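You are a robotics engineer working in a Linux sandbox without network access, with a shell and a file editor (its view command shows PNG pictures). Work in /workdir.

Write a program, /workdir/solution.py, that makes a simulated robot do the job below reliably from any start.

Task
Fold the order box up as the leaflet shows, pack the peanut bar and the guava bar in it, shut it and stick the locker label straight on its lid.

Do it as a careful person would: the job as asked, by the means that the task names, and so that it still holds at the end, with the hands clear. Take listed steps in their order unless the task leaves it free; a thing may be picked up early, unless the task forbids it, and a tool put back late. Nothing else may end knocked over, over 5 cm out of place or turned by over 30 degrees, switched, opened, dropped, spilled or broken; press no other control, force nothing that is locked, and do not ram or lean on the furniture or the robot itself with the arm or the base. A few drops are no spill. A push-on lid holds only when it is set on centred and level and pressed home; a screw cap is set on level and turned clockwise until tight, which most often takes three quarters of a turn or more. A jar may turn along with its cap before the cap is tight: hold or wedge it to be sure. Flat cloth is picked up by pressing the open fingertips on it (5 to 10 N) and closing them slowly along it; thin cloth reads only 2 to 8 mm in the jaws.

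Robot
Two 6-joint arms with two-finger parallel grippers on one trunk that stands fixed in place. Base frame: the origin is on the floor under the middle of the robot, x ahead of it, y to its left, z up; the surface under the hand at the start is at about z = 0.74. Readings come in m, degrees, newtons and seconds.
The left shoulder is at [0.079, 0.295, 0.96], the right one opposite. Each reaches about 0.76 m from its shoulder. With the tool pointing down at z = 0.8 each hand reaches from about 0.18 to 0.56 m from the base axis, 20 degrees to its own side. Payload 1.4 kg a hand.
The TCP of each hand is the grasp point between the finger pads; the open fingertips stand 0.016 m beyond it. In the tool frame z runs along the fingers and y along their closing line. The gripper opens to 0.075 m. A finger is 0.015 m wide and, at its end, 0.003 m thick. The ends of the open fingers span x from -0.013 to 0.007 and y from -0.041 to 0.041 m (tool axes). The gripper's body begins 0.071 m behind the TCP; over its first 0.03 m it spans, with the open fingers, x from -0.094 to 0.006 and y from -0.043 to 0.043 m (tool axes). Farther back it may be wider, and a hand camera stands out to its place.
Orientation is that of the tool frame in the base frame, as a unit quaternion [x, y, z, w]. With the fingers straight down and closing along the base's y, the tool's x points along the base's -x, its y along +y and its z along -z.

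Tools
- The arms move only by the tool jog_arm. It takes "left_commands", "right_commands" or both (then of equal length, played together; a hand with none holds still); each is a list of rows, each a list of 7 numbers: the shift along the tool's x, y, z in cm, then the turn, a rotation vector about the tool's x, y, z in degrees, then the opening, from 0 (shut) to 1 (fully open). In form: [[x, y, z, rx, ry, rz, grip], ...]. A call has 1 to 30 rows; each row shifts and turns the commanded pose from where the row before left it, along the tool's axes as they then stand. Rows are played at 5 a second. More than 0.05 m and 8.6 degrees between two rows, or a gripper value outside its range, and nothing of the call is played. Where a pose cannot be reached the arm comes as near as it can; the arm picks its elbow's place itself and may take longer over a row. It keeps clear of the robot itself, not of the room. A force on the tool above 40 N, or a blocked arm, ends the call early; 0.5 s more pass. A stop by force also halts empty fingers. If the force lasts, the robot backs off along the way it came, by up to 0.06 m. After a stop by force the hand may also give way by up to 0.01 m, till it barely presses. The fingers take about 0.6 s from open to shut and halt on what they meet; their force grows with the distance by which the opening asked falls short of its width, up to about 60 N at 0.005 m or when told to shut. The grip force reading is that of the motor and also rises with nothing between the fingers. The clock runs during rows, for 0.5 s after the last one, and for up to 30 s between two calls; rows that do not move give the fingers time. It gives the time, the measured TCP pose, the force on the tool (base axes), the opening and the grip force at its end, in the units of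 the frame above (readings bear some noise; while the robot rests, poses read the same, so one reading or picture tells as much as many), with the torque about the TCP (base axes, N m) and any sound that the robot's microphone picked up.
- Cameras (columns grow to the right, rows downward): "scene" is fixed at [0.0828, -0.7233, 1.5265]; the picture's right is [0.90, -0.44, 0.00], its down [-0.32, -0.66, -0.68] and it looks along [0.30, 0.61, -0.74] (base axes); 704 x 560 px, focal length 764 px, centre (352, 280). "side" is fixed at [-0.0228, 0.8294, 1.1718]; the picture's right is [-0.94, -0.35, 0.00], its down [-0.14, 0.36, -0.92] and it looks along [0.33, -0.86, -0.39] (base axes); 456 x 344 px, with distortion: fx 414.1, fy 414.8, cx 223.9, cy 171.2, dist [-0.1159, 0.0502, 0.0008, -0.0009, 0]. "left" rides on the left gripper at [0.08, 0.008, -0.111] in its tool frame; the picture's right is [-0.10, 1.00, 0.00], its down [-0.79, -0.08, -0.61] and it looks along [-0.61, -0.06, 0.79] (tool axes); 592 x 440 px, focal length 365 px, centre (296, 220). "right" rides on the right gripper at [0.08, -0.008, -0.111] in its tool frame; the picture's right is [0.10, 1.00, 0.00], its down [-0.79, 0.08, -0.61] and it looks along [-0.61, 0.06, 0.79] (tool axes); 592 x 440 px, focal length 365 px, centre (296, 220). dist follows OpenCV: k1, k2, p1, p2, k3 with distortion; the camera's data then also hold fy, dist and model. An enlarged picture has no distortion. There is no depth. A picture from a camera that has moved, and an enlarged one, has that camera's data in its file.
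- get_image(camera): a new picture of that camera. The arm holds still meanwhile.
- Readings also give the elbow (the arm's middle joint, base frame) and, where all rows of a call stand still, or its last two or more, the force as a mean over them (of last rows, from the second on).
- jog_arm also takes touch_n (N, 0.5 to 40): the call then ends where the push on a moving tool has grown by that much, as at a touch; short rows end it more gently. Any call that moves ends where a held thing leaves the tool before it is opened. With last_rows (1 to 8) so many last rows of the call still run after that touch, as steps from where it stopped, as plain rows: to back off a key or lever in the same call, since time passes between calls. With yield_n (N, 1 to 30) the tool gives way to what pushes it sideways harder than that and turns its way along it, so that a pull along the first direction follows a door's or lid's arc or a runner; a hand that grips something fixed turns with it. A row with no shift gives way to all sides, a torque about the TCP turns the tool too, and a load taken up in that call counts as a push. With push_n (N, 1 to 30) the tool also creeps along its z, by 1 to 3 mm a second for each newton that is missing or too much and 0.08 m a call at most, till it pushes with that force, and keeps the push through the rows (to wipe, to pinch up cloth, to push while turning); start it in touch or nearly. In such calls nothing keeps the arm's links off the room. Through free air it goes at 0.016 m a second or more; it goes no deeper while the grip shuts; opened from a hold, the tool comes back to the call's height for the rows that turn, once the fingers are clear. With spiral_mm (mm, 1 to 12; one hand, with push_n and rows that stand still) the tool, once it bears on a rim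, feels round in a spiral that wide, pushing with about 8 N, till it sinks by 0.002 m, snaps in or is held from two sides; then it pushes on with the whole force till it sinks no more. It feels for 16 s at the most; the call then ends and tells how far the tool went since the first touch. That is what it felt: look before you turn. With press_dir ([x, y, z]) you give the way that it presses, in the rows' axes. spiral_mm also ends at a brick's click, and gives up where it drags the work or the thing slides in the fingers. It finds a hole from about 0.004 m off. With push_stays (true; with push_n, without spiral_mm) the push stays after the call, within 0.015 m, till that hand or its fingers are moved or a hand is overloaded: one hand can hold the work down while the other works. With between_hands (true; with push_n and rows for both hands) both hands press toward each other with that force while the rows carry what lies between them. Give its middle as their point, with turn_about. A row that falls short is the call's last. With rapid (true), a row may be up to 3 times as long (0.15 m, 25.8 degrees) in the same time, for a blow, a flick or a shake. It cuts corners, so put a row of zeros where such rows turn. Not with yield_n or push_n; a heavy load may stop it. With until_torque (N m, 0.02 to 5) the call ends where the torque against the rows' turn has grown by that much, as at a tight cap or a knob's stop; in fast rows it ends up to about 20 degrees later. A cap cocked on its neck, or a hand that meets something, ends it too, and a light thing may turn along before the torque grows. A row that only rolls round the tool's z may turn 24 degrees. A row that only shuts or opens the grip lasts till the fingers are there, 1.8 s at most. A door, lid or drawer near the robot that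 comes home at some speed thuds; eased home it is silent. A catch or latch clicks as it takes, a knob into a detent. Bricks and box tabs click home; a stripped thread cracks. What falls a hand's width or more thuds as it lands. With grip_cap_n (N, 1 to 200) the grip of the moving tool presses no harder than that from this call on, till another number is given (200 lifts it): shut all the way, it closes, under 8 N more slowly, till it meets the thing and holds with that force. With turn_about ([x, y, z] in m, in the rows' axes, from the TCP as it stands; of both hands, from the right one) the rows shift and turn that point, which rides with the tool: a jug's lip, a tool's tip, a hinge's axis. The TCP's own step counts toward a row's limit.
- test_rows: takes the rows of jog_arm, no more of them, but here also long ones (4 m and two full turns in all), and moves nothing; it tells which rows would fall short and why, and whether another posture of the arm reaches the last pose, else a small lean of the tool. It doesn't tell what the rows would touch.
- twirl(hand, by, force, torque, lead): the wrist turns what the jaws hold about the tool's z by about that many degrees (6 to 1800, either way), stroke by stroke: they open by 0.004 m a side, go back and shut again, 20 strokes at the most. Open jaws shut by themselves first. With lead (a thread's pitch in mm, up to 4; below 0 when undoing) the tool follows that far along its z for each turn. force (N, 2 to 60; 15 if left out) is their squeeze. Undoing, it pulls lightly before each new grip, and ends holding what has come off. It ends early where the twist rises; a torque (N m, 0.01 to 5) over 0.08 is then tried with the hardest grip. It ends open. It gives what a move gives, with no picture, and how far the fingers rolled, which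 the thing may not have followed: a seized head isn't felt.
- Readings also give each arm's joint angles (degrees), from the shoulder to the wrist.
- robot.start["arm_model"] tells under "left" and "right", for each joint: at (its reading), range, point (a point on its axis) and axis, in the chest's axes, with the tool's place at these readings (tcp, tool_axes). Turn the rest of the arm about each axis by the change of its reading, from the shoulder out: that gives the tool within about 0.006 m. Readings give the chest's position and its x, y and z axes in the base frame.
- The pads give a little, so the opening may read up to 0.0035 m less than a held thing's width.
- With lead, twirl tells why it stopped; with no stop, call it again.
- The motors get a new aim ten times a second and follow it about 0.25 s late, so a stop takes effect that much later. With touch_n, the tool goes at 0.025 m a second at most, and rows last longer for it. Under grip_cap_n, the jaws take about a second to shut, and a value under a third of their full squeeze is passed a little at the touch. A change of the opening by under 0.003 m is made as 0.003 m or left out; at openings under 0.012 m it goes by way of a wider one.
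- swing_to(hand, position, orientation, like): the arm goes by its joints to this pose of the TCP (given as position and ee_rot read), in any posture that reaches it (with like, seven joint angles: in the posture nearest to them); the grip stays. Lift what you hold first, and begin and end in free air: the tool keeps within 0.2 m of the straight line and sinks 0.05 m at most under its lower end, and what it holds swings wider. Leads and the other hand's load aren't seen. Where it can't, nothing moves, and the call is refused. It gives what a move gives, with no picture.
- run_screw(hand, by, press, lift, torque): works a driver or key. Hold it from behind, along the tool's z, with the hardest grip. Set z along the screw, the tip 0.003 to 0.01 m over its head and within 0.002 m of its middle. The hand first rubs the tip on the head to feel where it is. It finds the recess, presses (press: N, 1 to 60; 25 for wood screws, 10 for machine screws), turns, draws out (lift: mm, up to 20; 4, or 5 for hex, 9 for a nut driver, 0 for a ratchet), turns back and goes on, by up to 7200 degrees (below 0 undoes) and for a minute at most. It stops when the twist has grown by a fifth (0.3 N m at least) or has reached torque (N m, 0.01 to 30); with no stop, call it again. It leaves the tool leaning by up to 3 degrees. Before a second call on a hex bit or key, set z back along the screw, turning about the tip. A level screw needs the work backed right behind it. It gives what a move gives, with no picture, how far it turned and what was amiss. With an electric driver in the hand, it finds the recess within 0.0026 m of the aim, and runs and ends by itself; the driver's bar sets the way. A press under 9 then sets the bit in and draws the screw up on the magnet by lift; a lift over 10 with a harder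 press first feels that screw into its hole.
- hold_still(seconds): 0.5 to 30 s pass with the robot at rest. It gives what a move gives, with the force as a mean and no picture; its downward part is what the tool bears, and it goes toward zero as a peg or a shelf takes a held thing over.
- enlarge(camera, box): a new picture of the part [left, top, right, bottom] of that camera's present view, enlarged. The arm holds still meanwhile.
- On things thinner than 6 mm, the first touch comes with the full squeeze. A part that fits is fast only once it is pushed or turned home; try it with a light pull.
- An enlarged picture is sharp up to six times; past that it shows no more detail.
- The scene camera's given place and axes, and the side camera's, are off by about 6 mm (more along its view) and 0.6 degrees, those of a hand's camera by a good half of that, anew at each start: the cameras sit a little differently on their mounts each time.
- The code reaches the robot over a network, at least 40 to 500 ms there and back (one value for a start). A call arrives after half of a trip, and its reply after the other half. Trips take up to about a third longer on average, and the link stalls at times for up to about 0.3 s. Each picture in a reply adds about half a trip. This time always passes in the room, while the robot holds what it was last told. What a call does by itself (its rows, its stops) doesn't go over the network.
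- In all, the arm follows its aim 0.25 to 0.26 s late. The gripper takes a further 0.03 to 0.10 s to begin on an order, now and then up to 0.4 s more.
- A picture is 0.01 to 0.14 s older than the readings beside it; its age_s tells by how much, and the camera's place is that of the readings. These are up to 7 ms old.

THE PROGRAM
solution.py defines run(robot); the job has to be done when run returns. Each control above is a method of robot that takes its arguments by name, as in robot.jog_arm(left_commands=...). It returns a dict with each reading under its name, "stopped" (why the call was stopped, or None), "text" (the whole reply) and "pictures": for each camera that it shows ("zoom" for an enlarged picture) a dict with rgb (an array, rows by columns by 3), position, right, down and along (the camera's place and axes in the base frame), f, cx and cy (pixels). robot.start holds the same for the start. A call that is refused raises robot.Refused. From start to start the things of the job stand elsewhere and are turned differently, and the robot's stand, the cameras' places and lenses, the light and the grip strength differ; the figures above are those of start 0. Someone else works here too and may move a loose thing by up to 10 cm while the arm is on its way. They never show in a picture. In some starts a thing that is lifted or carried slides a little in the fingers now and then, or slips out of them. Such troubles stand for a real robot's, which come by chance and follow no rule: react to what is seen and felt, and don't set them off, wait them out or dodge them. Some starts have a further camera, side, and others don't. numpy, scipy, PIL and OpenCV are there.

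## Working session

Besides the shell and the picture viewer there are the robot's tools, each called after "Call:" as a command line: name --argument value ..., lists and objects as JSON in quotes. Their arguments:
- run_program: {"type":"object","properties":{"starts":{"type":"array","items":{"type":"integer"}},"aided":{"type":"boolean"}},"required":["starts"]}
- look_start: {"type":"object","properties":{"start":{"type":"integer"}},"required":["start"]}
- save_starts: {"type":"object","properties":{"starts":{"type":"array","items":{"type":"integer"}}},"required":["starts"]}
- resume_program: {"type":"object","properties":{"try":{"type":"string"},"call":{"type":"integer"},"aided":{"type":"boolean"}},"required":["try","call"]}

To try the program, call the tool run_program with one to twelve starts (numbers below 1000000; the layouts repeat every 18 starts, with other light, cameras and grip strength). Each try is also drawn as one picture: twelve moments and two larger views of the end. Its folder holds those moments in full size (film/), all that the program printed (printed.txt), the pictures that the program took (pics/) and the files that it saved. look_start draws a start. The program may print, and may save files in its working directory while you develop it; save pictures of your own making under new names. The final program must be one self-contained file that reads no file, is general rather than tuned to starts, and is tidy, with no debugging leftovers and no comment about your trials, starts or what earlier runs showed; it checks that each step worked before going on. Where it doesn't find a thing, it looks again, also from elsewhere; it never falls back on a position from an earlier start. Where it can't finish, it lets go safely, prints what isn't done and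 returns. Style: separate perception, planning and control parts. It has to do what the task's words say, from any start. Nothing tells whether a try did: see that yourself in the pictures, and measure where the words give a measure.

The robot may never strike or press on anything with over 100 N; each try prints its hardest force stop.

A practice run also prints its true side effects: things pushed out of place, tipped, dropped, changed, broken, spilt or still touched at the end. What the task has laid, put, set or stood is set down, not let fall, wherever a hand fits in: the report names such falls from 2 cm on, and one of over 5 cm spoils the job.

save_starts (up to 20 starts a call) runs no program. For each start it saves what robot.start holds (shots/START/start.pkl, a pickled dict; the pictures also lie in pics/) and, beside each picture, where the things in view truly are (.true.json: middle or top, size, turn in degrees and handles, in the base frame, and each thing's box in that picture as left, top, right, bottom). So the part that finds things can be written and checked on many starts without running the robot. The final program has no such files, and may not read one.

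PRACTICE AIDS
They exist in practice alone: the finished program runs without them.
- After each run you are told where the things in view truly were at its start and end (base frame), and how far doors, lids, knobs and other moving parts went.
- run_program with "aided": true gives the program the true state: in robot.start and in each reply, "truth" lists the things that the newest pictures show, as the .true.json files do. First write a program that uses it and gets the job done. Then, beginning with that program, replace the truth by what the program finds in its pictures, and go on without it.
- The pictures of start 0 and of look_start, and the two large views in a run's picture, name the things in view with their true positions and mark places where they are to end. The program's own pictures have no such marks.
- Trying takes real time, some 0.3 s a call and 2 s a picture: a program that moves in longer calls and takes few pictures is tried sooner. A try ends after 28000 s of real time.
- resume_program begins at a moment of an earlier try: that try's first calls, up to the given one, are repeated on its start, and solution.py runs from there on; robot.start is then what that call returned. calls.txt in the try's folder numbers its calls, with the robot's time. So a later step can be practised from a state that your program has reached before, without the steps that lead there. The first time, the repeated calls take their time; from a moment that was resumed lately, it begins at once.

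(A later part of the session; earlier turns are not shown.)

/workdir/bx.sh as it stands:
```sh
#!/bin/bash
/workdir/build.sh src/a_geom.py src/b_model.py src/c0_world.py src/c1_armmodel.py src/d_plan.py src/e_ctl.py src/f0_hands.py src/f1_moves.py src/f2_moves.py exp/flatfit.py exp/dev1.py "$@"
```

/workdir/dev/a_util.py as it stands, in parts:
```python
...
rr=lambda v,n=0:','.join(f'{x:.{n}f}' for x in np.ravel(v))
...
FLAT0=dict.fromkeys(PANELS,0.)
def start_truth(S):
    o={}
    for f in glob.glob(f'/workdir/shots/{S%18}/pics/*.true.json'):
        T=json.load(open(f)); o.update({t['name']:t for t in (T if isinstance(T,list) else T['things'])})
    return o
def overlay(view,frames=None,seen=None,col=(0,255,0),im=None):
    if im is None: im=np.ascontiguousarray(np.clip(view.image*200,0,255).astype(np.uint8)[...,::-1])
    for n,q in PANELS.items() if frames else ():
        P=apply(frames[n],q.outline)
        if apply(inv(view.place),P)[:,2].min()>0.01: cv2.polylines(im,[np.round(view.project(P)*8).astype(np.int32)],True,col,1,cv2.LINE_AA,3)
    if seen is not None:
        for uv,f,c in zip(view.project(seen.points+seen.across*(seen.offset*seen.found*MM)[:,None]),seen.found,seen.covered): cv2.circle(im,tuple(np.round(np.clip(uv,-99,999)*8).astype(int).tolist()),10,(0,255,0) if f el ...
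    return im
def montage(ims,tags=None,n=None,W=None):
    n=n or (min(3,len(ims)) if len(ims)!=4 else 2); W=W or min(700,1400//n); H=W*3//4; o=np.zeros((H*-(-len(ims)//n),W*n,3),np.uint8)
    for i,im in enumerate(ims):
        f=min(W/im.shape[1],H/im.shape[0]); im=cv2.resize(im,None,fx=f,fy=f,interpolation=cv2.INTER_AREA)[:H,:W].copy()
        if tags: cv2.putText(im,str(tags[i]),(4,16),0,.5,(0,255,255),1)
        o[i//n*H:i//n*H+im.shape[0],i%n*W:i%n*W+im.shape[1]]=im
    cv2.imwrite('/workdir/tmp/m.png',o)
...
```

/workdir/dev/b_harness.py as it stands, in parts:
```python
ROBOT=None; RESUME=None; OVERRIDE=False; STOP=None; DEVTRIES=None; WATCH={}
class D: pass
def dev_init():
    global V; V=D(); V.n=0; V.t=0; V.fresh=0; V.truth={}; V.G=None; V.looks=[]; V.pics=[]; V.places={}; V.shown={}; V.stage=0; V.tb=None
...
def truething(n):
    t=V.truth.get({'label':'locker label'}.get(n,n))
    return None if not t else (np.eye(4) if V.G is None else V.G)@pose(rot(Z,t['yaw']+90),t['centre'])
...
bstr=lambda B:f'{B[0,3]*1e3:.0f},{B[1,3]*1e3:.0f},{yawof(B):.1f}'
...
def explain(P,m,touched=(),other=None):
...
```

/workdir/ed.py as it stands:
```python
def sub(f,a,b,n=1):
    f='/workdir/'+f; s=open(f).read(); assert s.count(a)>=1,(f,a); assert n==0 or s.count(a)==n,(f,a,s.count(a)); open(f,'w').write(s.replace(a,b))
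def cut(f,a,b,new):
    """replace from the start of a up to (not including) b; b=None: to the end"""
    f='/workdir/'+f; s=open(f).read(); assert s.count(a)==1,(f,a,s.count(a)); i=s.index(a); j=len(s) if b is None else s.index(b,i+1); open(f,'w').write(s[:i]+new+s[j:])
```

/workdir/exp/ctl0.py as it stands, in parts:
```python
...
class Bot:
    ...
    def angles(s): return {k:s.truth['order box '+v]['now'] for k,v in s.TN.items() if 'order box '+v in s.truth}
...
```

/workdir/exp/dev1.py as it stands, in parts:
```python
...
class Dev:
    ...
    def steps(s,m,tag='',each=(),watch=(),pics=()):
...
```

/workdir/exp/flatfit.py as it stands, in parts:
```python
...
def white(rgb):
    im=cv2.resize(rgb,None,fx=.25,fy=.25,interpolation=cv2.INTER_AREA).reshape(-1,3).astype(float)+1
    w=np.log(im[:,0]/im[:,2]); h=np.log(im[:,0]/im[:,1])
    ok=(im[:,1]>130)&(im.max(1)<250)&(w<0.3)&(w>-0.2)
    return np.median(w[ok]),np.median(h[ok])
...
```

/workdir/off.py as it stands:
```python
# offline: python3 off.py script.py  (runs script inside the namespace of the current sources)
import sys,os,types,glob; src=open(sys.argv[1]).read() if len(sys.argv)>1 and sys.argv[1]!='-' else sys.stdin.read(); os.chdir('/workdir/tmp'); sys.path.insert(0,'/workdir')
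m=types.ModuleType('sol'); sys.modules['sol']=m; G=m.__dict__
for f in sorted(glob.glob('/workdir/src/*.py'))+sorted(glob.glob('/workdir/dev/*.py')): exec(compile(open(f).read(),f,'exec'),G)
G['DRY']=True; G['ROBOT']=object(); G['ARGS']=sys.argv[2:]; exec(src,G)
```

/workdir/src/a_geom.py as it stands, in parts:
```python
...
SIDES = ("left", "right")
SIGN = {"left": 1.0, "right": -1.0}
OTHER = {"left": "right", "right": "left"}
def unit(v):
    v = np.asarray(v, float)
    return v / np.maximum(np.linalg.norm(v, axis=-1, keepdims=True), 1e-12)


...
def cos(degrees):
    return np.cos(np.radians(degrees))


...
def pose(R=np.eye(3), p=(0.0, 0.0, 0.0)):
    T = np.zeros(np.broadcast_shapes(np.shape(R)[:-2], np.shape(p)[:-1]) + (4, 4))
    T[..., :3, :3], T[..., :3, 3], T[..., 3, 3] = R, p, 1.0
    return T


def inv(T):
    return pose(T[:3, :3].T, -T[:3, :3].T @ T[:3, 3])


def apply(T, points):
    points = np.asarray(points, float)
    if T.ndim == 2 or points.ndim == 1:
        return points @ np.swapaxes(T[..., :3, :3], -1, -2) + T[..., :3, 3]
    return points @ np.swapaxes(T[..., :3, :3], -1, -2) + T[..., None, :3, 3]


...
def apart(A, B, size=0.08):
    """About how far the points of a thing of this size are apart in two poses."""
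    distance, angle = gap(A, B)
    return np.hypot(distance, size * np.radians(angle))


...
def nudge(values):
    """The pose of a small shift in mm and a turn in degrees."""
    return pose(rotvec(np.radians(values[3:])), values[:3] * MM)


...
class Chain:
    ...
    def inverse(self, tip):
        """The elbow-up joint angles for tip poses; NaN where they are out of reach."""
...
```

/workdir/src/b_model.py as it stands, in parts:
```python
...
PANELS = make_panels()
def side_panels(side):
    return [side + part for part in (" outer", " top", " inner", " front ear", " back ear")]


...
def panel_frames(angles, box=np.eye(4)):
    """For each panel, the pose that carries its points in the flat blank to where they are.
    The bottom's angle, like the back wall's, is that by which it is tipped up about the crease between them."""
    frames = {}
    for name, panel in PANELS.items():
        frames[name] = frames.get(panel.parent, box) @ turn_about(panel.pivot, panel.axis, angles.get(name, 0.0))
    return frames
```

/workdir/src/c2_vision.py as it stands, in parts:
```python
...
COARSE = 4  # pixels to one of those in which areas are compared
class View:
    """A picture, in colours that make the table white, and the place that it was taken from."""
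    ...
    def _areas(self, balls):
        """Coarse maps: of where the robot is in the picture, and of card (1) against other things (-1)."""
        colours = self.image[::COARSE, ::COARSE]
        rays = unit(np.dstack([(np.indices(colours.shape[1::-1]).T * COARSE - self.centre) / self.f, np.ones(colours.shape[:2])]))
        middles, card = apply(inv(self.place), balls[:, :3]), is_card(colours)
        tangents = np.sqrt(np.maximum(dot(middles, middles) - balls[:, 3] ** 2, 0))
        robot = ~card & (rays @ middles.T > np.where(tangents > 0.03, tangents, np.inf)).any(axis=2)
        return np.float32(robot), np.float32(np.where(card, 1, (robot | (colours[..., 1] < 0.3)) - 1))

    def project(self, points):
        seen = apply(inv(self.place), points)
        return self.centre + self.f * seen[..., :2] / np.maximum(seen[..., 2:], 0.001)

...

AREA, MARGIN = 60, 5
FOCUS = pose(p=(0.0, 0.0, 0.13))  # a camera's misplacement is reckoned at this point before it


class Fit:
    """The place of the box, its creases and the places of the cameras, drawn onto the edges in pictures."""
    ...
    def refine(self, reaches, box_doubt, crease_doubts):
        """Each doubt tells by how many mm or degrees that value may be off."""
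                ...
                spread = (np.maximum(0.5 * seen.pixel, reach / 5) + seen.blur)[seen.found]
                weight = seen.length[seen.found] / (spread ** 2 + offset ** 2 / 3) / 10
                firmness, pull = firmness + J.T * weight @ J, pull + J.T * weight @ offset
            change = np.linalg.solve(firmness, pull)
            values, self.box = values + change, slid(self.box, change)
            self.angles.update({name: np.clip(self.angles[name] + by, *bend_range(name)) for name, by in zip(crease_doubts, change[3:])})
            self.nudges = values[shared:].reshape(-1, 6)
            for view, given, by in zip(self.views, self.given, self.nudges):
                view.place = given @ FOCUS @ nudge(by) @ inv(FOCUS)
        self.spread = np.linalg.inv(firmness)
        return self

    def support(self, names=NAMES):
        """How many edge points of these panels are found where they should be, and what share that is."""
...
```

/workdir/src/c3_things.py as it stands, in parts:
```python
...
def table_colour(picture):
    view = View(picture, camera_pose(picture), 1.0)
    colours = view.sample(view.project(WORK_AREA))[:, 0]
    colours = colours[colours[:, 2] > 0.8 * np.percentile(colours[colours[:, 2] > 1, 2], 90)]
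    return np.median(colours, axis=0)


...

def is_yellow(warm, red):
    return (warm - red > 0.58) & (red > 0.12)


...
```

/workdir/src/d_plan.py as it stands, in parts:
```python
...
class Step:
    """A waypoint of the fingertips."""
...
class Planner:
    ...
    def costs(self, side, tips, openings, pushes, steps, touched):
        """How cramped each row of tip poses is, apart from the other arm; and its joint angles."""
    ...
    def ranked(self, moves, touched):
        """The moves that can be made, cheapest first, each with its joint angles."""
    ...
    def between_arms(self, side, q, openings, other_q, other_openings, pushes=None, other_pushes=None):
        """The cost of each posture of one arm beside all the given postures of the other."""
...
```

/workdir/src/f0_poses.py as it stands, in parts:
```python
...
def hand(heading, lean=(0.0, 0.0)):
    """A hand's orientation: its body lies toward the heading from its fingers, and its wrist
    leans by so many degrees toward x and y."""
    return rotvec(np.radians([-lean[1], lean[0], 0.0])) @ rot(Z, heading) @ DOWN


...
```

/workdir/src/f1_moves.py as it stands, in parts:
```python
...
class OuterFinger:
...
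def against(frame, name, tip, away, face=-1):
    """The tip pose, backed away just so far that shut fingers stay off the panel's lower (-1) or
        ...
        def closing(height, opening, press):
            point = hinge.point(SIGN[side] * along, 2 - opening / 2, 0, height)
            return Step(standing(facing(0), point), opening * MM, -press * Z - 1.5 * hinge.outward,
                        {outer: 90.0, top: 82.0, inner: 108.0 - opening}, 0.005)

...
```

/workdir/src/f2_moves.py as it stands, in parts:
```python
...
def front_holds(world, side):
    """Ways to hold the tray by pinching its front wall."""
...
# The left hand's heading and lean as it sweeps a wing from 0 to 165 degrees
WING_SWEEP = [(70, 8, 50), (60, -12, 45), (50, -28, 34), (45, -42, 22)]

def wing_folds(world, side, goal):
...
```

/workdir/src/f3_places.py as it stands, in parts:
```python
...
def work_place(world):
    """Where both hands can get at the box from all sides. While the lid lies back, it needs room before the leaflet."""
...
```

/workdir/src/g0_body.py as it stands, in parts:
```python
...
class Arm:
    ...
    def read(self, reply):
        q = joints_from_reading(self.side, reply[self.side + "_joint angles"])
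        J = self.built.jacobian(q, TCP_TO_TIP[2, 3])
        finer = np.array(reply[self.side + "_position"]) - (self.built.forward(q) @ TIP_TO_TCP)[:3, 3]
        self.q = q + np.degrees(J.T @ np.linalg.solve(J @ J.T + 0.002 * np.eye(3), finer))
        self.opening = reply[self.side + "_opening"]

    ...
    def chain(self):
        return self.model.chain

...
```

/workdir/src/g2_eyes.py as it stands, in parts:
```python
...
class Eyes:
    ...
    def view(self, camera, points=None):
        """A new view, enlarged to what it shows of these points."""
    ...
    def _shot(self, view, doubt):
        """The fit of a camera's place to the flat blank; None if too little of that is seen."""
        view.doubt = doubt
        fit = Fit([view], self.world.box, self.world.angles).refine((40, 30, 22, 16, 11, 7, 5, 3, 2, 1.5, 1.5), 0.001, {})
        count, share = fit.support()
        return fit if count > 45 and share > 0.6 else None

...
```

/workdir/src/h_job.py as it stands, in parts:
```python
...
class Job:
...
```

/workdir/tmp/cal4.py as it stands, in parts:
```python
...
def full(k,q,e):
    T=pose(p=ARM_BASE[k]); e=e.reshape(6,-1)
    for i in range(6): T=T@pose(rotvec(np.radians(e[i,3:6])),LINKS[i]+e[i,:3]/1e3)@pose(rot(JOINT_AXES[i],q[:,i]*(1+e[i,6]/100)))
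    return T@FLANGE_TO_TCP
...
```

```bash
cd /workdir; cut -c1-170 runs/089_start7/log.txt
```

```text
638 1067s == 18 shutting the lid (real 0 cpu 1)
638 1067s  # tuck_folds R (1, 45, 0) c0.6 
646 1082s    look 0.91 li=90?
648 1083s      0 lid=-2 tuck=0 back=89 tip 61,-34,223 e -3,1,-18 f -0.3,-3.6,4.6 o40 B0.2,-1.0,-0.5 t0
652 1088s      1 lid=-2 tuck=0 back=89 tip 63,0,204 e 0,0,-2 f -0.6,-3.1,3.2 o40 B0.2,-1.0,-0.5 t0
654 1089s      2 lid=-1 tuck=0 back=89 tip 63,0,204 e -0,0,-2 f -0.3,-0.6,0.6 o2 B0.2,-1.0,-0.5 t0
656 1090s      3 lid=-1 tuck=0 back=89 tip 63,0,204 e -0,0,-2 f -0.3,-0.6,0.6 o2 B0.2,-1.0,-0.5 t0
658 1092s      4 lid=2 tuck=13 back=90 tip 40,-0,202 e -11,-0,-2 f 1.8,0.7,-3.3 o2 B-0.7,-1.4,0.4 t0
660 1093s      5 lid=3 tuck=37 back=89 tip 37,0,196 e -3,0,-2 f 0.6,-0.4,-4.4 o2 B0.0,-1.1,-0.1 t2
662 1095s      6 lid=2 tuck=62 back=89 tip 34,2,187 e 4,2,-2 f -9.2,-6.7,-2.1 o2 B0.4,0.6,-0.4 t4
664 1096s      7 lid=1 tuck=79 back=89 tip 23,3,175 e -1,3,-1 f 0.5,0.9,-8.4 o2 B0.4,0.9,-1.0 t1
666 1098s      8 lid=2 tuck=116 back=89 tip 22,3,145 e -4,3,-10 f 0.2,-1.0,-6.5 o23 B0.4,0.9,-1.0 t2
669 1110s      9 lid=-0 tuck=116 back=89 tip 31,3,143 e 1,3,-1 f -0.6,-2.0,-6.0 o33 B1.1,0.9,-0.9 t4
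671 1111s      10 lid=-0 tuck=106 back=89 tip 22,2,155 e -3,2,-7 f -0.3,-0.9,-2.2 o20 B1.1,0.9,-0.9 t0
673 1113s      11 lid=-2 tuck=79 back=89 tip 27,3,171 e -2,3,-7 f -2.6,-2.5,-0.0 o20 B1.1,0.9,-0.9 t0
675 1114s      12 lid=-1 tuck=71 back=89 tip 26,2,174 e -3,2,-12 f -2.7,-2.7,0.7 o20 B1.1,0.9,-0.9 t0
677 1118s      13 lid=1 tuck=69 back=90 tip -8,-34,181 e -4,1,-16 f -2.7,-3.0,0.4 o20 B1.0,0.6,-0.6 t0
681 1118s    look 0.90 box 384,25,-0.2 lid=1 tuck=69
681 1118s  # lid_shuts L 25 c1.2 front:1@8
686 1126s    look 0.90 li=86
688 1128s      0 lid=1 tuck=69 back=90 tip 56,32,212 e -0,0,-2 f -0.1,0.1,0.7 o59 B0.7,-1.1,-0.2 t0
690 1129s      1 lid=1 tuck=69 back=90 tip 55,31,196 e -1,-1,2 f 0.3,-0.4,-0.7 o59 B0.7,-1.1,-0.2 t0
692 1132s      2 lid=4 tuck=90 back=90 tip 39,31,169 e -5,-1,1 f 0.3,0.6,0.4 o52 B0.7,-1.1,-0.2 t0
694 1134s      3 lid=7 tuck=106 back=90 tip 29,32,156 e -3,0,1 f 0.2,0.6,0.7 o41 B0.6,-1.0,-0.4 t0
696 1136s      4 lid=12 tuck=111 back=91 tip 16,32,150 e 7,0,8 f 1.0,1.1,1.6 o34 B-0.1,-1.0,-0.3 t0
698 1139s      5 lid=30 tuck=112 back=91 tip -5,28,131 e -0,-4,7 f 0.4,1.1,1.0 o35 B-0.1,-1.0,-0.3 t0
700 1141s      6 lid=59 tuck=95 back=91 tip -30,30,101 e -14,-2,-5 f 2.0,-1.3,-6.7 o36 B2.0,-0.8,-0.9 t0
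702 1143s      7 lid=72 tuck=86 back=91 tip -35,31,81 e -10,-1,-6 f 3.1,-0.8,-4.3 o35 B8.6,-0.6,-1.8 t0
704 1145s      8 lid=82 tuck=78 back=91 tip -35,29,64 e -5,-3,-3 f 7.8,-1.4,-7.3 o35 B14.5,-1.0,-3.1 t0
708 1145s    look 0.86 box 397,23,-2.8 front=91(!85) back=91 lid=82 tuck=78
708 1145s   FAIL the tuck flap isn't inside the front wall ['shut_lid']
708 1145s EXC Failure("the tuck flap isn't inside the front wall") [('attempt', 2200), ('shut_lid', 2434), ('expect', 2159)]
708 1145s end real 136 cpu 4 pics 377
```

```bash
cd /workdir && head -12 runs/088_start1/log.txt | cut -c1-150; cat src/c4_armmodel.py; python3 off.py <<E
print(start_truth(1)['order box']['centre'])
P=pickle.load(open('runs/088_start1/looks.pkl','rb')); L=P['looks'][0]; box=L['est'][0]
ks=[p[0] for p in P['pics'] if p[1]=='right'][1:7]
vs=[]
files=sorted(glob.glob('runs/088_start1/pics/*_zoom.png'),key=lambda f:int(os.path.basename(f).split('_')[0]))
for (n,cam,f,cx,cy),fn in zip(P['pics'][::-1],files[::-1]):
    if n in ks:
        p=dict(rgb=cv2.imread(fn)[...,::-1],f=f,cx=cx,cy=cy); vs.append(View(p,P['places'][n],np.array([200,200,200.])))
montage([overlay(v,panel_frames(FLAT0,box)) for v in vs[::-1]],ks,3)
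E
```

```text
0 0s == 0 finding the things (real 0 cpu 0)
14 8s    edge 0.182 leaflet 611,214,-14.0
33 50s    look 0.94 box 242,161,-11.2
35 55s    shot failed ('right', -20, (10, 5), 0.17) 40.11,0.13
37 59s    shot failed ('right', -90, (0, 0), 0.08) 19.50,0.09
39 62s    shot failed ('right', -90, (-20, 25), 0.04) 38.25,0.15
41 66s    shot failed ('right', -50, (20, 0), 0.03) 55.76,0.35
43 71s    shot failed ('right', 0, (-25, 0), 0.05) 57.36,0.50
47 78s    shot failed ('right', 60, (15, 20), 0.08) 67.53,0.43
49 80s    shot failed ('right', 80, (-10, 10), 0.03) 44.80,0.40
54 92s    shot failed ('right', -20, (10, 5), 0.17) 52.97,0.17
56 96s    shot failed ('right', -90, (0, 0), 0.08) 34.61,0.16
class ArmModel:
    """How an arm and its camera differ from what the motors tell. The rows of its values are the
    joints' offsets, their sag under gravity, their play, and how base and camera are misplaced."""

    USUAL = np.array([[0] * 6, [0, 0.05, 0.16, 0.36, 0.05, 0], [-0.21, -0.07, -0.05, 0.13, 0.11, 0.16],
                      [0, 0, 1, 0, -0.7, 0], [0] * 6], float)
    SPREAD = np.array([[0.5, 0.7, 0.8, 3, 3, 3], [0.01, 0.02, 0.06, 0.1, 0.2, 0.01], [0.04] * 6,
                       [12, 8, 3, 0.4, 0.5, 0.1], [3.5, 3.5, 5, 0.35, 0.35, 0.35]])

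    def __init__(self, side, mount):
        self.side, self.given_mount = side, mount
        self.adopt(self.USUAL)

    def adopt(self, values):
        self.values = values.reshape(5, 6)
        self.offsets, self.sag, self.play, base, camera = self.values
        self.chain, self.mount = Chain(self.side, nudge(base)), self.given_mount @ nudge(camera)

    def error(self, q, slip):
        return self.offsets + self.sag * self.chain.gravity_torque(q) + self.play * slip


def camera_pose(picture):
    U, _, V = np.linalg.svd(np.array([picture["right"], picture["down"], picture["along"]]).T)
    return pose(U @ V, picture["position"])


FINGER_POINTS = np.array([[0.0068, -0.0388, -0.0025], [0.0068, 0.0388, -0.0025]])  # as the hand's camera sees them, wide open


def find_fingertips(views, expected):
    """The pixels of the two fingertips, which stay dark and in place in all of a hand's views."""
    shade, tips = np.percentile([view.image[..., 0] for view in views], 70, axis=0).astype(np.float32), []
    for middle in expected:
        pixels = middle + grid(np.arange(-45, 45, 0.25), np.arange(-45, 45, 0.25), 0)[..., 1::-1]
        part = views[0].sample(pixels, shade)
        low, high = cv2.erode(part, np.ones((21, 21))), cv2.dilate(part, np.ones((21, 21)))
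        dark = np.where(high - low > 0.2, part < (low + high) / 2, part < 0.5).astype(np.uint8)
        outline = max(cv2.findContours(dark, cv2.RETR_EXTERNAL, cv2.CHAIN_APPROX_NONE)[0], key=cv2.contourArea)[:, 0]
        outline = pixels[outline[:, 1], outline[:, 0]]
        top = outline[:, 1].min()
        tips.append([outline[outline[:, 1] < top + 1.5, 0].mean(), top])
    return np.array(tips)


def calibrate(models, shots, anchor):
    """Fits the arms' models to shots of the flat blank, each with its joint angles, slip and fit.
    Tells by what pose the whole scene has to be moved along the table to suit the arms."""
    tips, weights = {}, {}
    for side, model in models.items():
        view = shots[side][0][2].views[0]
        tips[side] = find_fingertips([fit.views[0] for _, _, fit in shots[side]],
                                     view.project(apply(view.place @ inv(model.mount), FINGER_POINTS)))
        spreads = [fit.spread[-6:, -6:] + np.diag(np.repeat([0.4, 0.09], 3) ** 2) for _, _, fit in shots[side]]
        weights[side] = np.linalg.cholesky(np.linalg.inv(spreads))

    def misses(values):
        parts, shift = [values[:3] / [12, 12, 0.6]], slid(anchor, values) @ inv(anchor)
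        for (side, model), own in zip(models.items(), values[3:].reshape(2, -1)):
            model.adopt(own)
            q, slip, fits = (np.array(column) for column in zip(*shots[side]))
            places = model.chain.forward(q + model.error(q, slip)) @ model.mount @ FOCUS
            off = np.array([inv(shift @ fit.views[0].place @ FOCUS) for fit in fits]) @ places
            off = np.hstack([off[:, :3, 3] / MM, np.degrees(log_rot(off[:, :3, :3]))])
            view = fits[0].views[0]
            parts += [(model.values - model.USUAL) / model.SPREAD, np.einsum("ni,nij->nj", off, weights[side]),
                      (view.project(apply(view.place @ inv(model.mount), FINGER_POINTS)) - tips[side]) / 0.5]
        return np.concatenate([part.ravel() for part in parts])

    values = least_squares(misses, np.r_[0, 0, 0, np.tile(ArmModel.USUAL.ravel(), 2)], max_nfev=5).x
    values = least_squares(misses, values, loss="soft_l1", f_scale=2.5, max_nfev=5).x
    return slid(anchor, values) @ inv(anchor), misses(values).std()
[0.265, 0.152, 0.741]Traceback (most recent call last):
  File "/workdir/off.py", line 5, in <module>
    G['DRY']=True; G['ROBOT']=object(); G['ARGS']=sys.argv[2:]; exec(src,G)
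                                                                ~~~~^^^^^^^
  File "<string>", line 2, in <module>
FileNotFoundError: [Errno 2] No such file or directory: 'runs/088_start1/looks.pkl'
```

View /workdir/tmp/m.png

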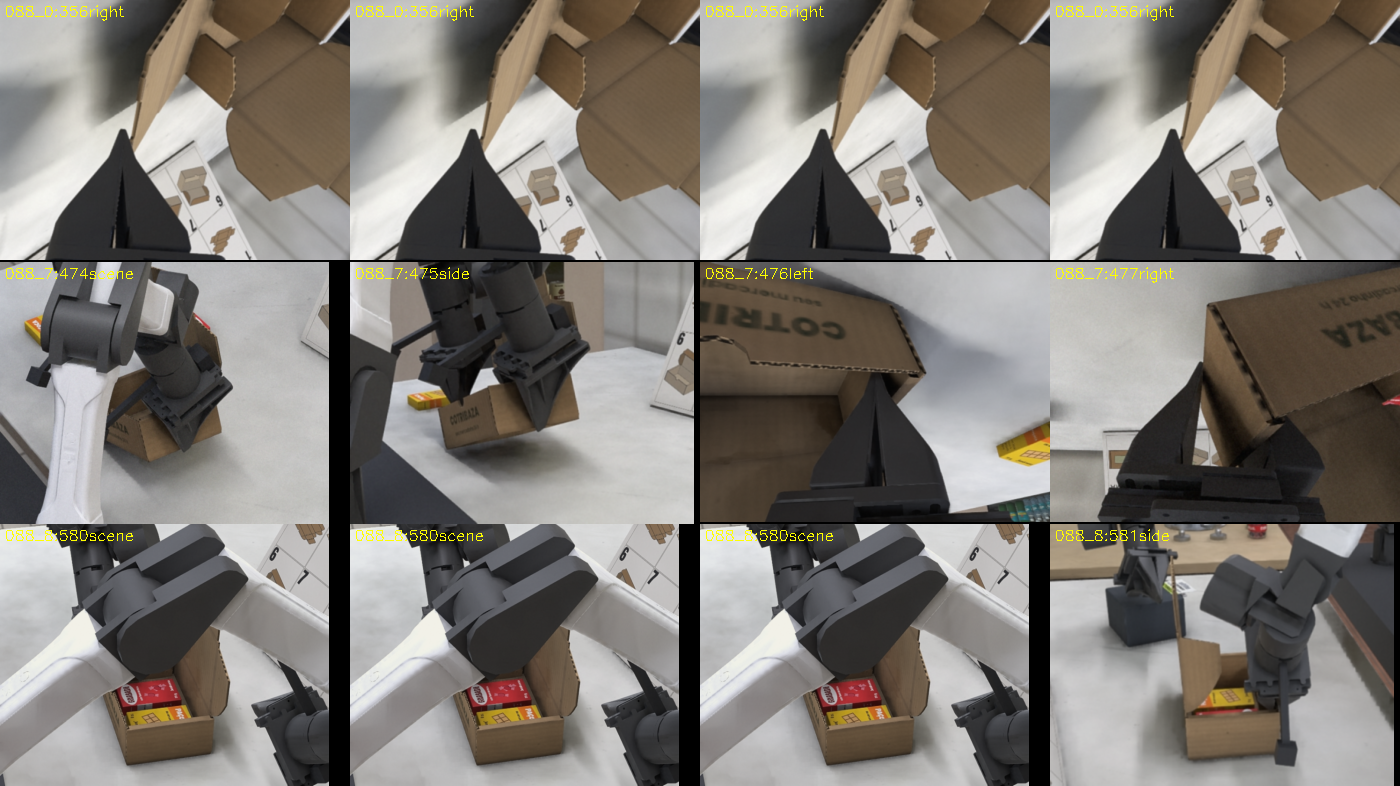

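```bash
cd /workdir && ls runs/088_start1; ls runs/088_start1/pics | head -70 | tr '\n' ' '; cat runs/088_start1/pics/035_zoom.json 2>/dev/null | head -c 600
```

```text
calls.txt
ck_0.pkl
film
film.png
log.txt
looks.pkl
pics
printed.txt
solution.py
000_left.json 000_left.png 000_right.json 000_right.png 000_scene.json 000_scene.png 000_side.json 000_side.png 004_zoom.json 004_zoom.png 005_zoom.json 005_zoom.png 006_zoom.json 006_zoom.png 007_zoom.json 007_zoom.png 008_zoom.json 008_zoom.png 009_zoom.json 009_zoom.png 010_zoom.json 010_zoom.png 012_zoom.json 012_zoom.png 013_zoom.json 013_zoom.png 014_zoom.json 014_zoom.png 015_zoom.json 015_zoom.png 016_zoom.json 016_zoom.png 019_zoom.json 019_zoom.png 021_zoom.json 021_zoom.png 024_zoom.json 024_zoom.png 026_zoom.json 026_zoom.png 029_zoom.json 029_zoom.png 031_zoom.json 031_zoom.png 034_zoom.json 034_zoom.png 036_zoom.json 036_zoom.png 039_zoom.json 039_zoom.png 040_zoom.json 040_zoom.png 043_zoom.json 043_zoom.png 045_zoom.json 045_zoom.png 048_zoom.json 048_zoom.png 050_zoom.json 050_zoom.png 053_zoom.json 053_zoom.png 055_zoom.json 055_zoom.png 058_zoom.json 058_zoom.png 060_zoom.json 060_zoom.png 063_zoom.json 063_zoom.png 
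```

```bash
cd /workdir && cat off.py; python3 off.py <<E
P=pickle.load(open('/workdir/runs/088_start1/looks.pkl','rb')); L=P['looks'][0]; box=L['est'][0]
ks=[p[0] for p in P['pics'] if p[1]=='right'][1:7]
vs=[]
files=sorted(glob.glob('/workdir/runs/088_start1/pics/*_zoom.png'),key=lambda f:int(os.path.basename(f).split('_')[0]))
for (n,cam,f,cx,cy),fn in zip(P['pics'][::-1],files[::-1]):
    if n in ks:
        p=dict(rgb=cv2.imread(fn)[...,::-1],f=f,cx=cx,cy=cy); vs.append(View(p,P['places'][n],np.array([200,200,200.])))
montage([overlay(v,panel_frames(FLAT0,box)) for v in vs[::-1]],ks,3)
E
```

```text
# offline: python3 off.py script.py  (runs script inside the namespace of the current sources)
import sys,os,types,glob; src=open(sys.argv[1]).read() if len(sys.argv)>1 and sys.argv[1]!='-' else sys.stdin.read(); os.chdir('/workdir/tmp'); sys.path.insert(0,'/workdir')
m=types.ModuleType('sol'); sys.modules['sol']=m; G=m.__dict__
for f in sorted(glob.glob('/workdir/src/*.py'))+sorted(glob.glob('/workdir/dev/*.py')): exec(compile(open(f).read(),f,'exec'),G)
G['DRY']=True; G['ROBOT']=object(); G['ARGS']=sys.argv[2:]; exec(src,G)
```

View /workdir/tmp/m.png

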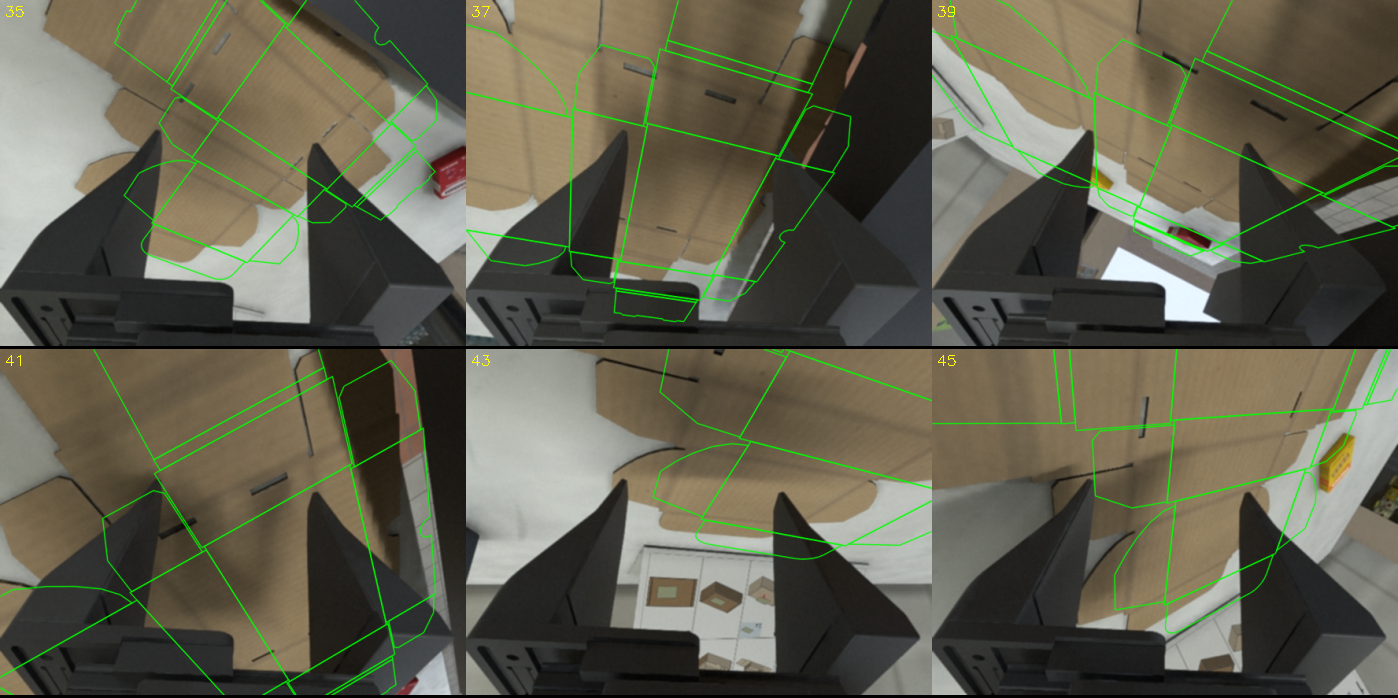

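```bash
cd /workdir
sed -n 1,125p src/a_geom.py | grep -v '^$' | head -120; grep -n "^def \|^class \|    def \|^[A-Z_, ]* = " src/a_geom.py | sed -n '20,60p'
```

```text
import re
from copy import copy
from dataclasses import dataclass, field, replace
from functools import partial
from itertools import chain as in_turn, product
import cv2
import numpy as np
from scipy.optimize import least_squares
from scipy.spatial.transform import Rotation
# ----------------------------------------------------------------------------------------------
# Geometry: poses are 4 x 4 matrices, lengths in m, angles in degrees
# ----------------------------------------------------------------------------------------------
X, Y, Z = np.eye(3)
MM = 0.001
TABLE = 0.74
SIDES = ("left", "right")
SIGN = {"left": 1.0, "right": -1.0}
OTHER = {"left": "right", "right": "left"}
def unit(v):
    v = np.asarray(v, float)
    return v / np.maximum(np.linalg.norm(v, axis=-1, keepdims=True), 1e-12)
def dot(a, b):
    return (a * b).sum(axis=-1)
def sin(degrees):
    return np.sin(np.radians(degrees))
def cos(degrees):
    return np.cos(np.radians(degrees))
def rotvec(v):
    """The rotation matrix of a rotation vector in radians."""
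    return cv2.Rodrigues(np.asarray(v, float))[0]
def rot(axis, degrees):
    K = np.array([[0, -axis[2], axis[1]], [axis[2], 0, -axis[0]], [-axis[1], axis[0], 0]])
    angle = np.asarray(degrees, float)[..., None, None]
    return np.eye(3) + sin(angle) * K + (1 - cos(angle)) * (K @ K)
def log_rot(R):
    return Rotation.from_matrix(R).as_rotvec()
def pose(R=np.eye(3), p=(0.0, 0.0, 0.0)):
    T = np.zeros(np.broadcast_shapes(np.shape(R)[:-2], np.shape(p)[:-1]) + (4, 4))
    T[..., :3, :3], T[..., :3, 3], T[..., 3, 3] = R, p, 1.0
    return T
def inv(T):
    return pose(T[:3, :3].T, -T[:3, :3].T @ T[:3, 3])
def apply(T, points):
    points = np.asarray(points, float)
    if T.ndim == 2 or points.ndim == 1:
        return points @ np.swapaxes(T[..., :3, :3], -1, -2) + T[..., :3, 3]
    return points @ np.swapaxes(T[..., :3, :3], -1, -2) + T[..., None, :3, 3]
def shifted(T, by):
    return pose(T[..., :3, :3], T[..., :3, 3] + by)
def slid(T, by):
    """The pose moved along the table by mm in x and y, and turned by degrees."""
    return pose(rot(Z, by[2]) @ T[:3, :3], T[:3, 3] + [by[0] * MM, by[1] * MM, 0])
def yaw_of(T):
    return np.degrees(np.arctan2(T[1, 0], T[0, 0]))
def turn_about(point, axis, degrees):
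    R = rot(axis, degrees)
    return pose(R, point - R @ np.asarray(point, float))
def gap(A, B):
    """Distance and angle between two poses."""
    cosine = (np.trace(A[:3, :3].T @ B[:3, :3]) - 1) / 2
    return np.linalg.norm(A[:3, 3] - B[:3, 3]), np.degrees(np.arccos(np.clip(cosine, -1, 1)))
def apart(A, B, size=0.08):
    """About how far the points of a thing of this size are apart in two poses."""
    distance, angle = gap(A, B)
    return np.hypot(distance, size * np.radians(angle))
def blend(A, B, s):
    R = A[:3, :3] @ rotvec(s * log_rot(A[:3, :3].T @ B[:3, :3]))
    return pose(R, (1 - s) * A[:3, 3] + s * B[:3, 3])
def nudge(values):
    """The pose of a small shift in mm and a turn in degrees."""
    return pose(rotvec(np.radians(values[3:])), values[:3] * MM)
def wrap(degrees, period=360.0):
    return (degrees + period / 2) % period - period / 2
# ----------------------------------------------------------------------------------------------
# Arm kinematics
# ----------------------------------------------------------------------------------------------
ARM_BASE = {"left": np.array([0.06, 0.3, 0.96]), "right": np.array([0.06, -0.3, 0.96])}
LINKS = np.array([[0, 0, 0], [0.02, 0, 0], [0, 0, 0.264], [0.245, 0, 0.06], [0.074, 0, 0], [0, 0, 0]], float)
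JOINT_AXES = np.array([Z, Y, Y, Y, Z, X])
FLANGE_TO_TIP = pose(np.array([-Z, Y, X]).T, (0.1823, 0.0, -0.044))
TCP_TO_TIP = pose(p=(0.0, 0.0, 0.016))
77:def slid(T, by):
82:def yaw_of(T):
86:def turn_about(point, axis, degrees):
87:    R = rot(axis, degrees)
91:def gap(A, B):
97:def apart(A, B, size=0.08):
103:def blend(A, B, s):
104:    R = A[:3, :3] @ rotvec(s * log_rot(A[:3, :3].T @ B[:3, :3]))
108:def nudge(values):
113:def wrap(degrees, period=360.0):
121:ARM_BASE = {"left": np.array([0.06, 0.3, 0.96]), "right": np.array([0.06, -0.3, 0.96])}
122:LINKS = np.array([[0, 0, 0], [0.02, 0, 0], [0, 0, 0.264], [0.245, 0, 0.06], [0.074, 0, 0], [0, 0, 0]], float)
123:JOINT_AXES = np.array([Z, Y, Y, Y, Z, X])
124:FLANGE_TO_TIP = pose(np.array([-Z, Y, X]).T, (0.1823, 0.0, -0.044))
125:TCP_TO_TIP = pose(p=(0.0, 0.0, 0.016))
126:TIP_TO_TCP = inv(TCP_TO_TIP)
127:WIDEST = 0.075
128:FULL_GRIP = 200.0
129:LINK_MASSES = [(1, 1.47, (0, 0, 0.13)), (2, 0.98, (0.12, 0, 0.054)), (3, 0.47, (0.054, 0, 0.04)),
131:JOINT_STIFFNESS = np.array([80.0, 80.0, 80.0, 10.0, 10.0, 10.0])  # N m a radian
132:JOINT_LOW = np.array([-140.0, -84.0, -84.0, -84.0, -84.0, -114.0])
133:JOINT_HIGH = np.array([140.0, 114.0, 81.0, 84.0, 84.0, 114.0])
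136:def joints_from_reading(side, reading):
142:def joints_to_reading(side, q):
147:def joint_margin(q):
152:class Chain:
155:    def __init__(self, side, misplacement=np.eye(4)):
158:    def frames(self, q):
162:            T = T @ pose(rot(axis, q[..., i]), link)
166:    def forward(self, q):
169:    def inverse(self, tip):
171:        F = inv(self.base) @ tip @ inv(FLANGE_TO_TIP)
174:        M = rot(Z, -np.degrees(yaw)) @ F[..., :3, :3]
187:    def jacobian(self, q, short=0.0):
193:    def give(self, q):
197:    def gravity_torque(self, q):
207:AS_BUILT = {side: Chain(side) for side in SIDES}  # the arms as the robot itself reckons them
```

```bash
cd /workdir && python3 - <<E
from ed import *
sub('src/a_geom.py',"from scipy.optimize","from scipy.ndimage import map_coordinates\nfrom scipy.optimize")
sub('src/c2_vision.py','''        colours = self.image[::COARSE, ::COARSE]
        rays = unit(np.dstack([(np.indices(colours.shape[1::-1]).T * COARSE - self.centre) / self.f, np.ones(colours.shape[:2])]))
''','''        colours = self.image[::COARSE, ::COARSE]
''')
sub('src/c2_vision.py',"~card & (rays @","~card & (self.rays() @")
sub('src/c2_vision.py','''    def project(self, points):''','''    def rays(self):
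        """The sight lines of the coarse maps, in the camera's axes."""
        pixels = np.indices(self.image.shape[1::-1]).T[::COARSE, ::COARSE]
        return unit(np.dstack([(pixels - self.centre) / self.f, np.ones(pixels.shape[:2])]))

    def project(self, points):''')
sub('src/c3_things.py','''def is_yellow(''','''def align_to_blank(view, box):
    """Roughly, the place from which the flat blank would have the silhouette that a view shows."""
    cell, middle = 0.004, 100
    blank = np.full((2 * middle, 2 * middle), -1, np.float32)
    for panel in PANELS.values():
        cv2.fillPoly(blank, [np.int32(np.round(panel.outline[:, 1::-1] / cell + middle))], 1.0)
    blank, cardness = cv2.GaussianBlur(blank, (0, 0), 2.5), view.cardness[::3, ::3]
    rays, cardness = view.rays()[::3, ::3][cardness != 0], cardness[cardness != 0]

    def misses(values):
        place = inv(box) @ misplaced(view.place, values)
        ways = rays @ place[:3, :3].T
        spots = place[:2, 3] + ways[:, :2] * place[2, 3] / np.maximum(-ways[:, 2:], 0.01)
        expected = map_coordinates(blank, spots.T / cell + middle, order=1, mode="nearest")
        return np.r_[0.6 * (expected - cardness), values / np.repeat(view.doubt, 3)]

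    return misplaced(view.place, least_squares(misses, np.ones(6), diff_step=0.02, max_nfev=30).x)


def is_yellow(''')
sub('src/c2_vision.py','''AREA, MARGIN = 60, 5
FOCUS = pose(p=(0.0, 0.0, 0.13))  # a camera's misplacement is reckoned at this point before it
''','''AREA = 60  # the square mm of silhouette that count as much as one edge point
MARGIN = 5  # the edge points by which a guess has to beat the state that is expected
FOCUS = pose(p=(0.0, 0.0, 0.13))  # a camera's misplacement is reckoned at this point before it


def misplaced(place, values):
    return place @ FOCUS @ nudge(values) @ inv(FOCUS)
''')
sub('src/c2_vision.py',"view.place = given @ FOCUS @ nudge(by) @ inv(FOCUS)","view.place = misplaced(given, by)")
sub('src/g2_eyes.py','''        view.doubt = doubt
        fit = Fit([view], self.world.box, self.world.angles).refine((40, 30, 22, 16, 11,''','''        view.doubt = doubt
        view.place = align_to_blank(view, self.world.box)
        fit = Fit([view], self.world.box, self.world.angles).refine((22, 16, 11,''')
E
sed -i 's/np.full((2 \* middle, 2 \* middle), -1, np.float32)/np.full((2 * middle, 2 * middle), -1.0)/; s/least_squares(misses, np.ones(6), diff_step=0.02, max_nfev=30)/least_squares(misses, np.zeros(6), x_scale=np.repeat(view.doubt, 3), max_nfev=30)/' src/c3_things.py
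python3 off.py <<E
for run in '088_1 088_0 088_6 088_7 088_8 088_11 088_12 088_17'.split():
    d='/workdir/runs/'+run.replace('_','_start')
    P=pickle.load(open(d+'/looks.pkl','rb')); L=P['looks'][0]; box=L['est'][0]; end=P['looks'][1]['n']
    files=sorted(glob.glob(d+'/pics/*_zoom.png'),key=lambda f:int(os.path.basename(f).split('_')[0])); white={}; o=[]; t0=time.time()
    for (n,cam,f,cx,cy),fn in list(zip(P['pics'][::-1],files[::-1]))[::-1]:
        if n>end: break
        p=dict(json.load(open(fn[:-4]+'.json')),rgb=cv2.imread(fn)[...,::-1],f=f,cx=cx,cy=cy)
        if cam not in white: white[cam]=table_colour(p)
        if cam not in SIDES: continue
        v=View(p,P['places'][n],white[cam],(12,4)); f0=Fit([v],box,FLAT0).refine((40,30,22,16,11,7,5,3,2,1.5,1.5),.001,{}); s0=f0.support()[1]
        v.place=P['places'][n]; v.place=a=align_to_blank(v,box); f1=Fit([v],box,FLAT0).refine((22,16,11,7,5,3,2,1.5,1.5),.001,{}); s1=f1.support()[1]
        o.append('%d>%d(%d)'%(s0*100,s1*100,apart(a@FOCUS,v.place@FOCUS)*1e3) if abs(s0-s1)>.04 or s1<.7 else '.')
    print(run,' '.join(o),'%.1fs'%(time.time()-t0))
E
```

```text
088_1 . . . . . . . 30>94(8) . . 7>96(15) 12>44(9) 20>88(26) 34>87(8) 47>93(14) . 34>55(21) 39>96(15) 2.4s
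088_0 . . . . . . . . . . . . . . . . . . 2.1s
088_6 . . . . . 82>53(9) . . . . 92>97(6) . . . . . 2.4s
088_7 . . . . . . . . . . . . . . . . 1.9s
088_8 . . . . . 91>29(16) . . . . . . . 79>49(6) . . . . 2.2s
088_11 . . . . 70>32(14) . . . . . . . . . . 2.1s
088_12 . . . . . 80>71(30) . . . . . . . . . . 2.1s
088_17 . . 0>0(0) . . . 0>0(0) . . . . . . . . . . . 86>52(10) . . . . 3.1s
```

```bash
cd /workdir && python3 - <<E
from ed import *
cut('src/g2_eyes.py','        view.doubt = doubt\n','        count, share = fit.support()\n        return fit if','''        view.doubt = doubt
        aligned = copy(view)
        aligned.place = align_to_blank(view, self.world.box)
        fits = [Fit([start], self.world.box, self.world.angles).refine((30, 22, 16, 11, 7, 5, 3, 2, 1.5, 1.5), 0.001, {})
                for start in (view, aligned)]
        fit = max(fits, key=lambda fit: np.prod(fit.support()))
''')
E
cat ed.py; sed -n '/def _shot/,/def measure/p' src/g2_eyes.py
cat > tmp/sweep.py <<'E'
def setup(S,y=None,x=.386):
    global JOB,ROBOT; dev_init(); ROBOT=R=D(); R.start=pickle.load(open(f'/workdir/shots/{S}/start.pkl','rb')); R.Refused=KeyError
    job=JOB=Job(R); w=job.world; V.truth={k:dict(v,n=0) for k,v in start_truth(S).items()}
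    w.label=truething('label'); w.table_edge,w.leaflet=pickle.load(open('/workdir/tmp/lay.pkl','rb'))[S]; w.angles.update(front=89,back=89); w.box=work_place(w); return job
def dp(C,Rs,k):
    # C[angle][i]; smoothness k per (30 deg)^2
    ok=[np.argsort(c)[:min(400,np.isfinite(c).sum())] for c in C]; acc=C[0][ok[0]]; back=[]
    for a in range(1,len(C)):
        d=np.degrees(np.arccos(np.clip((np.einsum('aij,bij->ab',Rs[ok[a-1]],Rs[ok[a]])-1)/2,-1,1)))
        T=acc[:,None]+k*(d/30)**2; back.append(T.argmin(0)); acc=T.min(0)+C[a][ok[a]]
    i=acc.argmin(); path=[i]
    for b in back[::-1]: i=b[i]; path.append(i)
    return [ok[a][i] for a,i in enumerate(path[::-1])]
MIR=np.diag([1,-1,1.])
def mirror_local(T):
    M=pose(MIR); return M@T@M
E
cat > tmp/wsw.py <<'E'
exec(open('/workdir/tmp/sweep.py').read())
jobs=[setup(S) for S in (0,17,12)]
print([bstr(j.world.box) for j in jobs])
ways=list(product(range(-180,180,15),range(-70,31,10),range(0,91,10))); ways=[w for w in ways if np.hypot(w[1],w[2])<92]
Rs=np.array([hand(h,(a,o)) for h,a,o in ways]); angs=np.linspace(0,165,6); C=[]; INFO=[]
for j in jobs: j.world.angles.update({n:90. for s in SIDES for n in side_panels(s)},tuck=102.)
for ang in angs:
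    st={'left wing':ang,'lid':8*cos(ang*.75)*(ang>0)}; fr=panel_frames({**jobs[0].world.angles,**st})['left wing']; tips=[]; c0=[]; info=[]
    for R in Rs:
        t,p=against(fr,'left wing',pose(R,apply(fr,[.155,.115,0])),-fr[:3,2]); tips.append(t); off=np.linalg.norm(t[:3,3]-apply(fr,[.155,.115,0]))
        ratio=(p[0]-.1142)/max(p[1]-.082,.005); info.append((ratio,off*1e3)); c0.append(2*max(0,ratio*abs(cos(ang))-.9)**2+(off/.025)**2)
    tips=np.array(tips); tot=np.array(c0)
    for j,side in product(jobs,SIDES):
        T=j.world.box@(tips if side=='left' else mirror_local(tips)); push=2.8*fr[:3,2]*[1,SIGN[side],1]
        c,q=j.planner.costs(side,T[:,None],0.,np.tile(push,(len(T),1,1)),[Step(None,angles={side+' wing':ang,'lid':st['lid']+d}) for d in (0,5)],[side+' wing'])
        h=front_holds(j.world,OTHER[side])[0]; hq=j.hands.arms[h.side].chain.inverse(h.steps[-1].tip); ok=np.isfinite(c)
        c[ok]+=j.planner.between_arms(side,q[ok,0],0.,hq,0.)
        tot=tot+c/6
    C.append(tot); INFO.append(info)
for k in (.3,1.):
    for a,i in enumerate(dp(C,Rs,k)): print(angs[a],ways[i],'%.2f'%C[a][i],rr(INFO[a][i],1),'best',ways[C[a].argmin()],'%.2f'%C[a].min())
E
time python3 off.py tmp/wsw.py
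```

```text
def sub(f,a,b,n=1):
    f='/workdir/'+f; s=open(f).read(); assert s.count(a)>=1,(f,a); assert n==0 or s.count(a)==n,(f,a,s.count(a)); open(f,'w').write(s.replace(a,b))
def cut(f,a,b,new):
    """replace from the start of a up to (not including) b; b=None: to the end"""
    f='/workdir/'+f; s=open(f).read(); assert s.count(a)==1,(f,a,s.count(a)); i=s.index(a); j=len(s) if b is None else s.index(b,i+1); open(f,'w').write(s[:i]+new+s[j:])
    def _shot(self, view, doubt):
        """The fit of a camera's place to the flat blank; None if too little of that is seen."""
        view.doubt = doubt
        aligned = copy(view)
        aligned.place = align_to_blank(view, self.world.box)
        fits = [Fit([start], self.world.box, self.world.angles).refine((30, 22, 16, 11, 7, 5, 3, 2, 1.5, 1.5), 0.001, {})
                for start in (view, aligned)]
        fit = max(fits, key=lambda fit: np.prod(fit.support()))
        count, share = fit.support()
        return fit if count > 45 and share > 0.6 else None

    def measure_arms(self):
['384,30,0.0', '388,105,0.0', '380,40,0.0']
0.0 (-75, 0, 50) 0.15 1.0,9.0 best (-75, 10, 40) 0.14
33.0 (-75, 0, 50) 0.08 1.2,5.0 best (-60, 10, 50) 0.04
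66.0 (-75, -10, 50) 0.08 1.5,7.0 best (-45, -20, 60) 0.03
99.0 (-75, -20, 60) 0.05 1.4,5.0 best (-30, -30, 70) 0.01
132.0 (-75, -30, 70) 0.03 1.4,4.0 best (30, -50, 40) 0.01
165.0 (-90, -20, 80) 0.85 1.3,6.0 best (-90, -20, 80) 0.85
0.0 (-45, -30, 70) 0.39 1.0,13.0 best (-75, 10, 40) 0.14
33.0 (-45, -30, 70) 0.08 1.0,7.0 best (-60, 10, 50) 0.04
66.0 (-60, -30, 70) 0.04 1.2,5.0 best (-45, -20, 60) 0.03
99.0 (-60, -30, 70) 0.03 1.5,4.0 best (-30, -30, 70) 0.01
132.0 (-60, -30, 70) 0.03 1.4,4.0 best (30, -50, 40) 0.01
165.0 (-60, -30, 70) 1.12 1.4,5.0 best (-90, -20, 80) 0.85
real	0m9.593s
user	0m11.974s
sys	0m0.726s
```

```bash
cd /workdir && python3 - <<E
from ed import *
sub('src/f2_moves.py',"WING_SWEEP = [(70, 8, 50), (60, -12, 45), (50, -28, 34), (45, -42, 22)]","WING_SWEEP = [(-70, 0, 60), (-70, -10, 62), (-72, -22, 68), (-78, -26, 77)]")
E
python3 off.py <<'E'
exec(open('/workdir/tmp/sweep.py').read())
for S in (0,17,12,6):
    j=setup(S); w=j.world; w.angles.update({n:90. for s in SIDES for n in side_panels(s)},tuck=102.)
    for side in SIDES:
        H=front_holds(w,OTHER[side])
        for m,_ in j.planner.ranked(wing_folds(w,side,165),[side+' wing'])[:2]: print(S,explain(j.planner,m,[side+' wing'],H[0]))
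        if S==0:
          for h in H: print('    hold',[explain(j.planner,replace(h,steps=[replace(h.steps[-1],angles={'lid':a})]),['front']) for a in (0,10)], explain(j.planner,h,['front']))
        w.angles[side+' wing']=100
E
```

```text
0 L 0 c0.1 
0 L 20 c0.6 
    hold ['R 38 c0.0 ', 'R 38 c0.0 tuck:1@0'] R 38 c0.0 
    hold ['R 30 c0.5 ', 'R 30 c0.5 tuck:0@0'] R 30 c0.5 
    hold ['R 46 c0.5 ', 'R 46 c0.5 tuck:0@0'] R 46 c0.5 
0 R 0 c0.1 
0 R 20 c0.6 
    hold ['L 38 c0.0 ', 'L 38 c0.0 tuck:1@0'] L 38 c0.0 
    hold ['L 30 c0.5 ', 'L 30 c0.5 tuck:0@0'] L 30 c0.5 
    hold ['L 46 c0.5 ', 'L 46 c0.5 tuck:0@0 lw:5@0'] L 46 c0.5 
17 L 0 c0.9  margin3
17 L 20 c1.8  margin1
17 R 20 c2.0 feeder:10@3
17 R 0 c5.4 feeder:-3@4
12 L 0 c0.1 
12 L 20 c0.6 
12 R 0 c0.1 
12 R 20 c0.6 
6 L 0 c0.4  margin7
6 L 20 c1.1  margin5
6 R 20 c0.6 
6 R 0 c1.6 feeder:9@3
```

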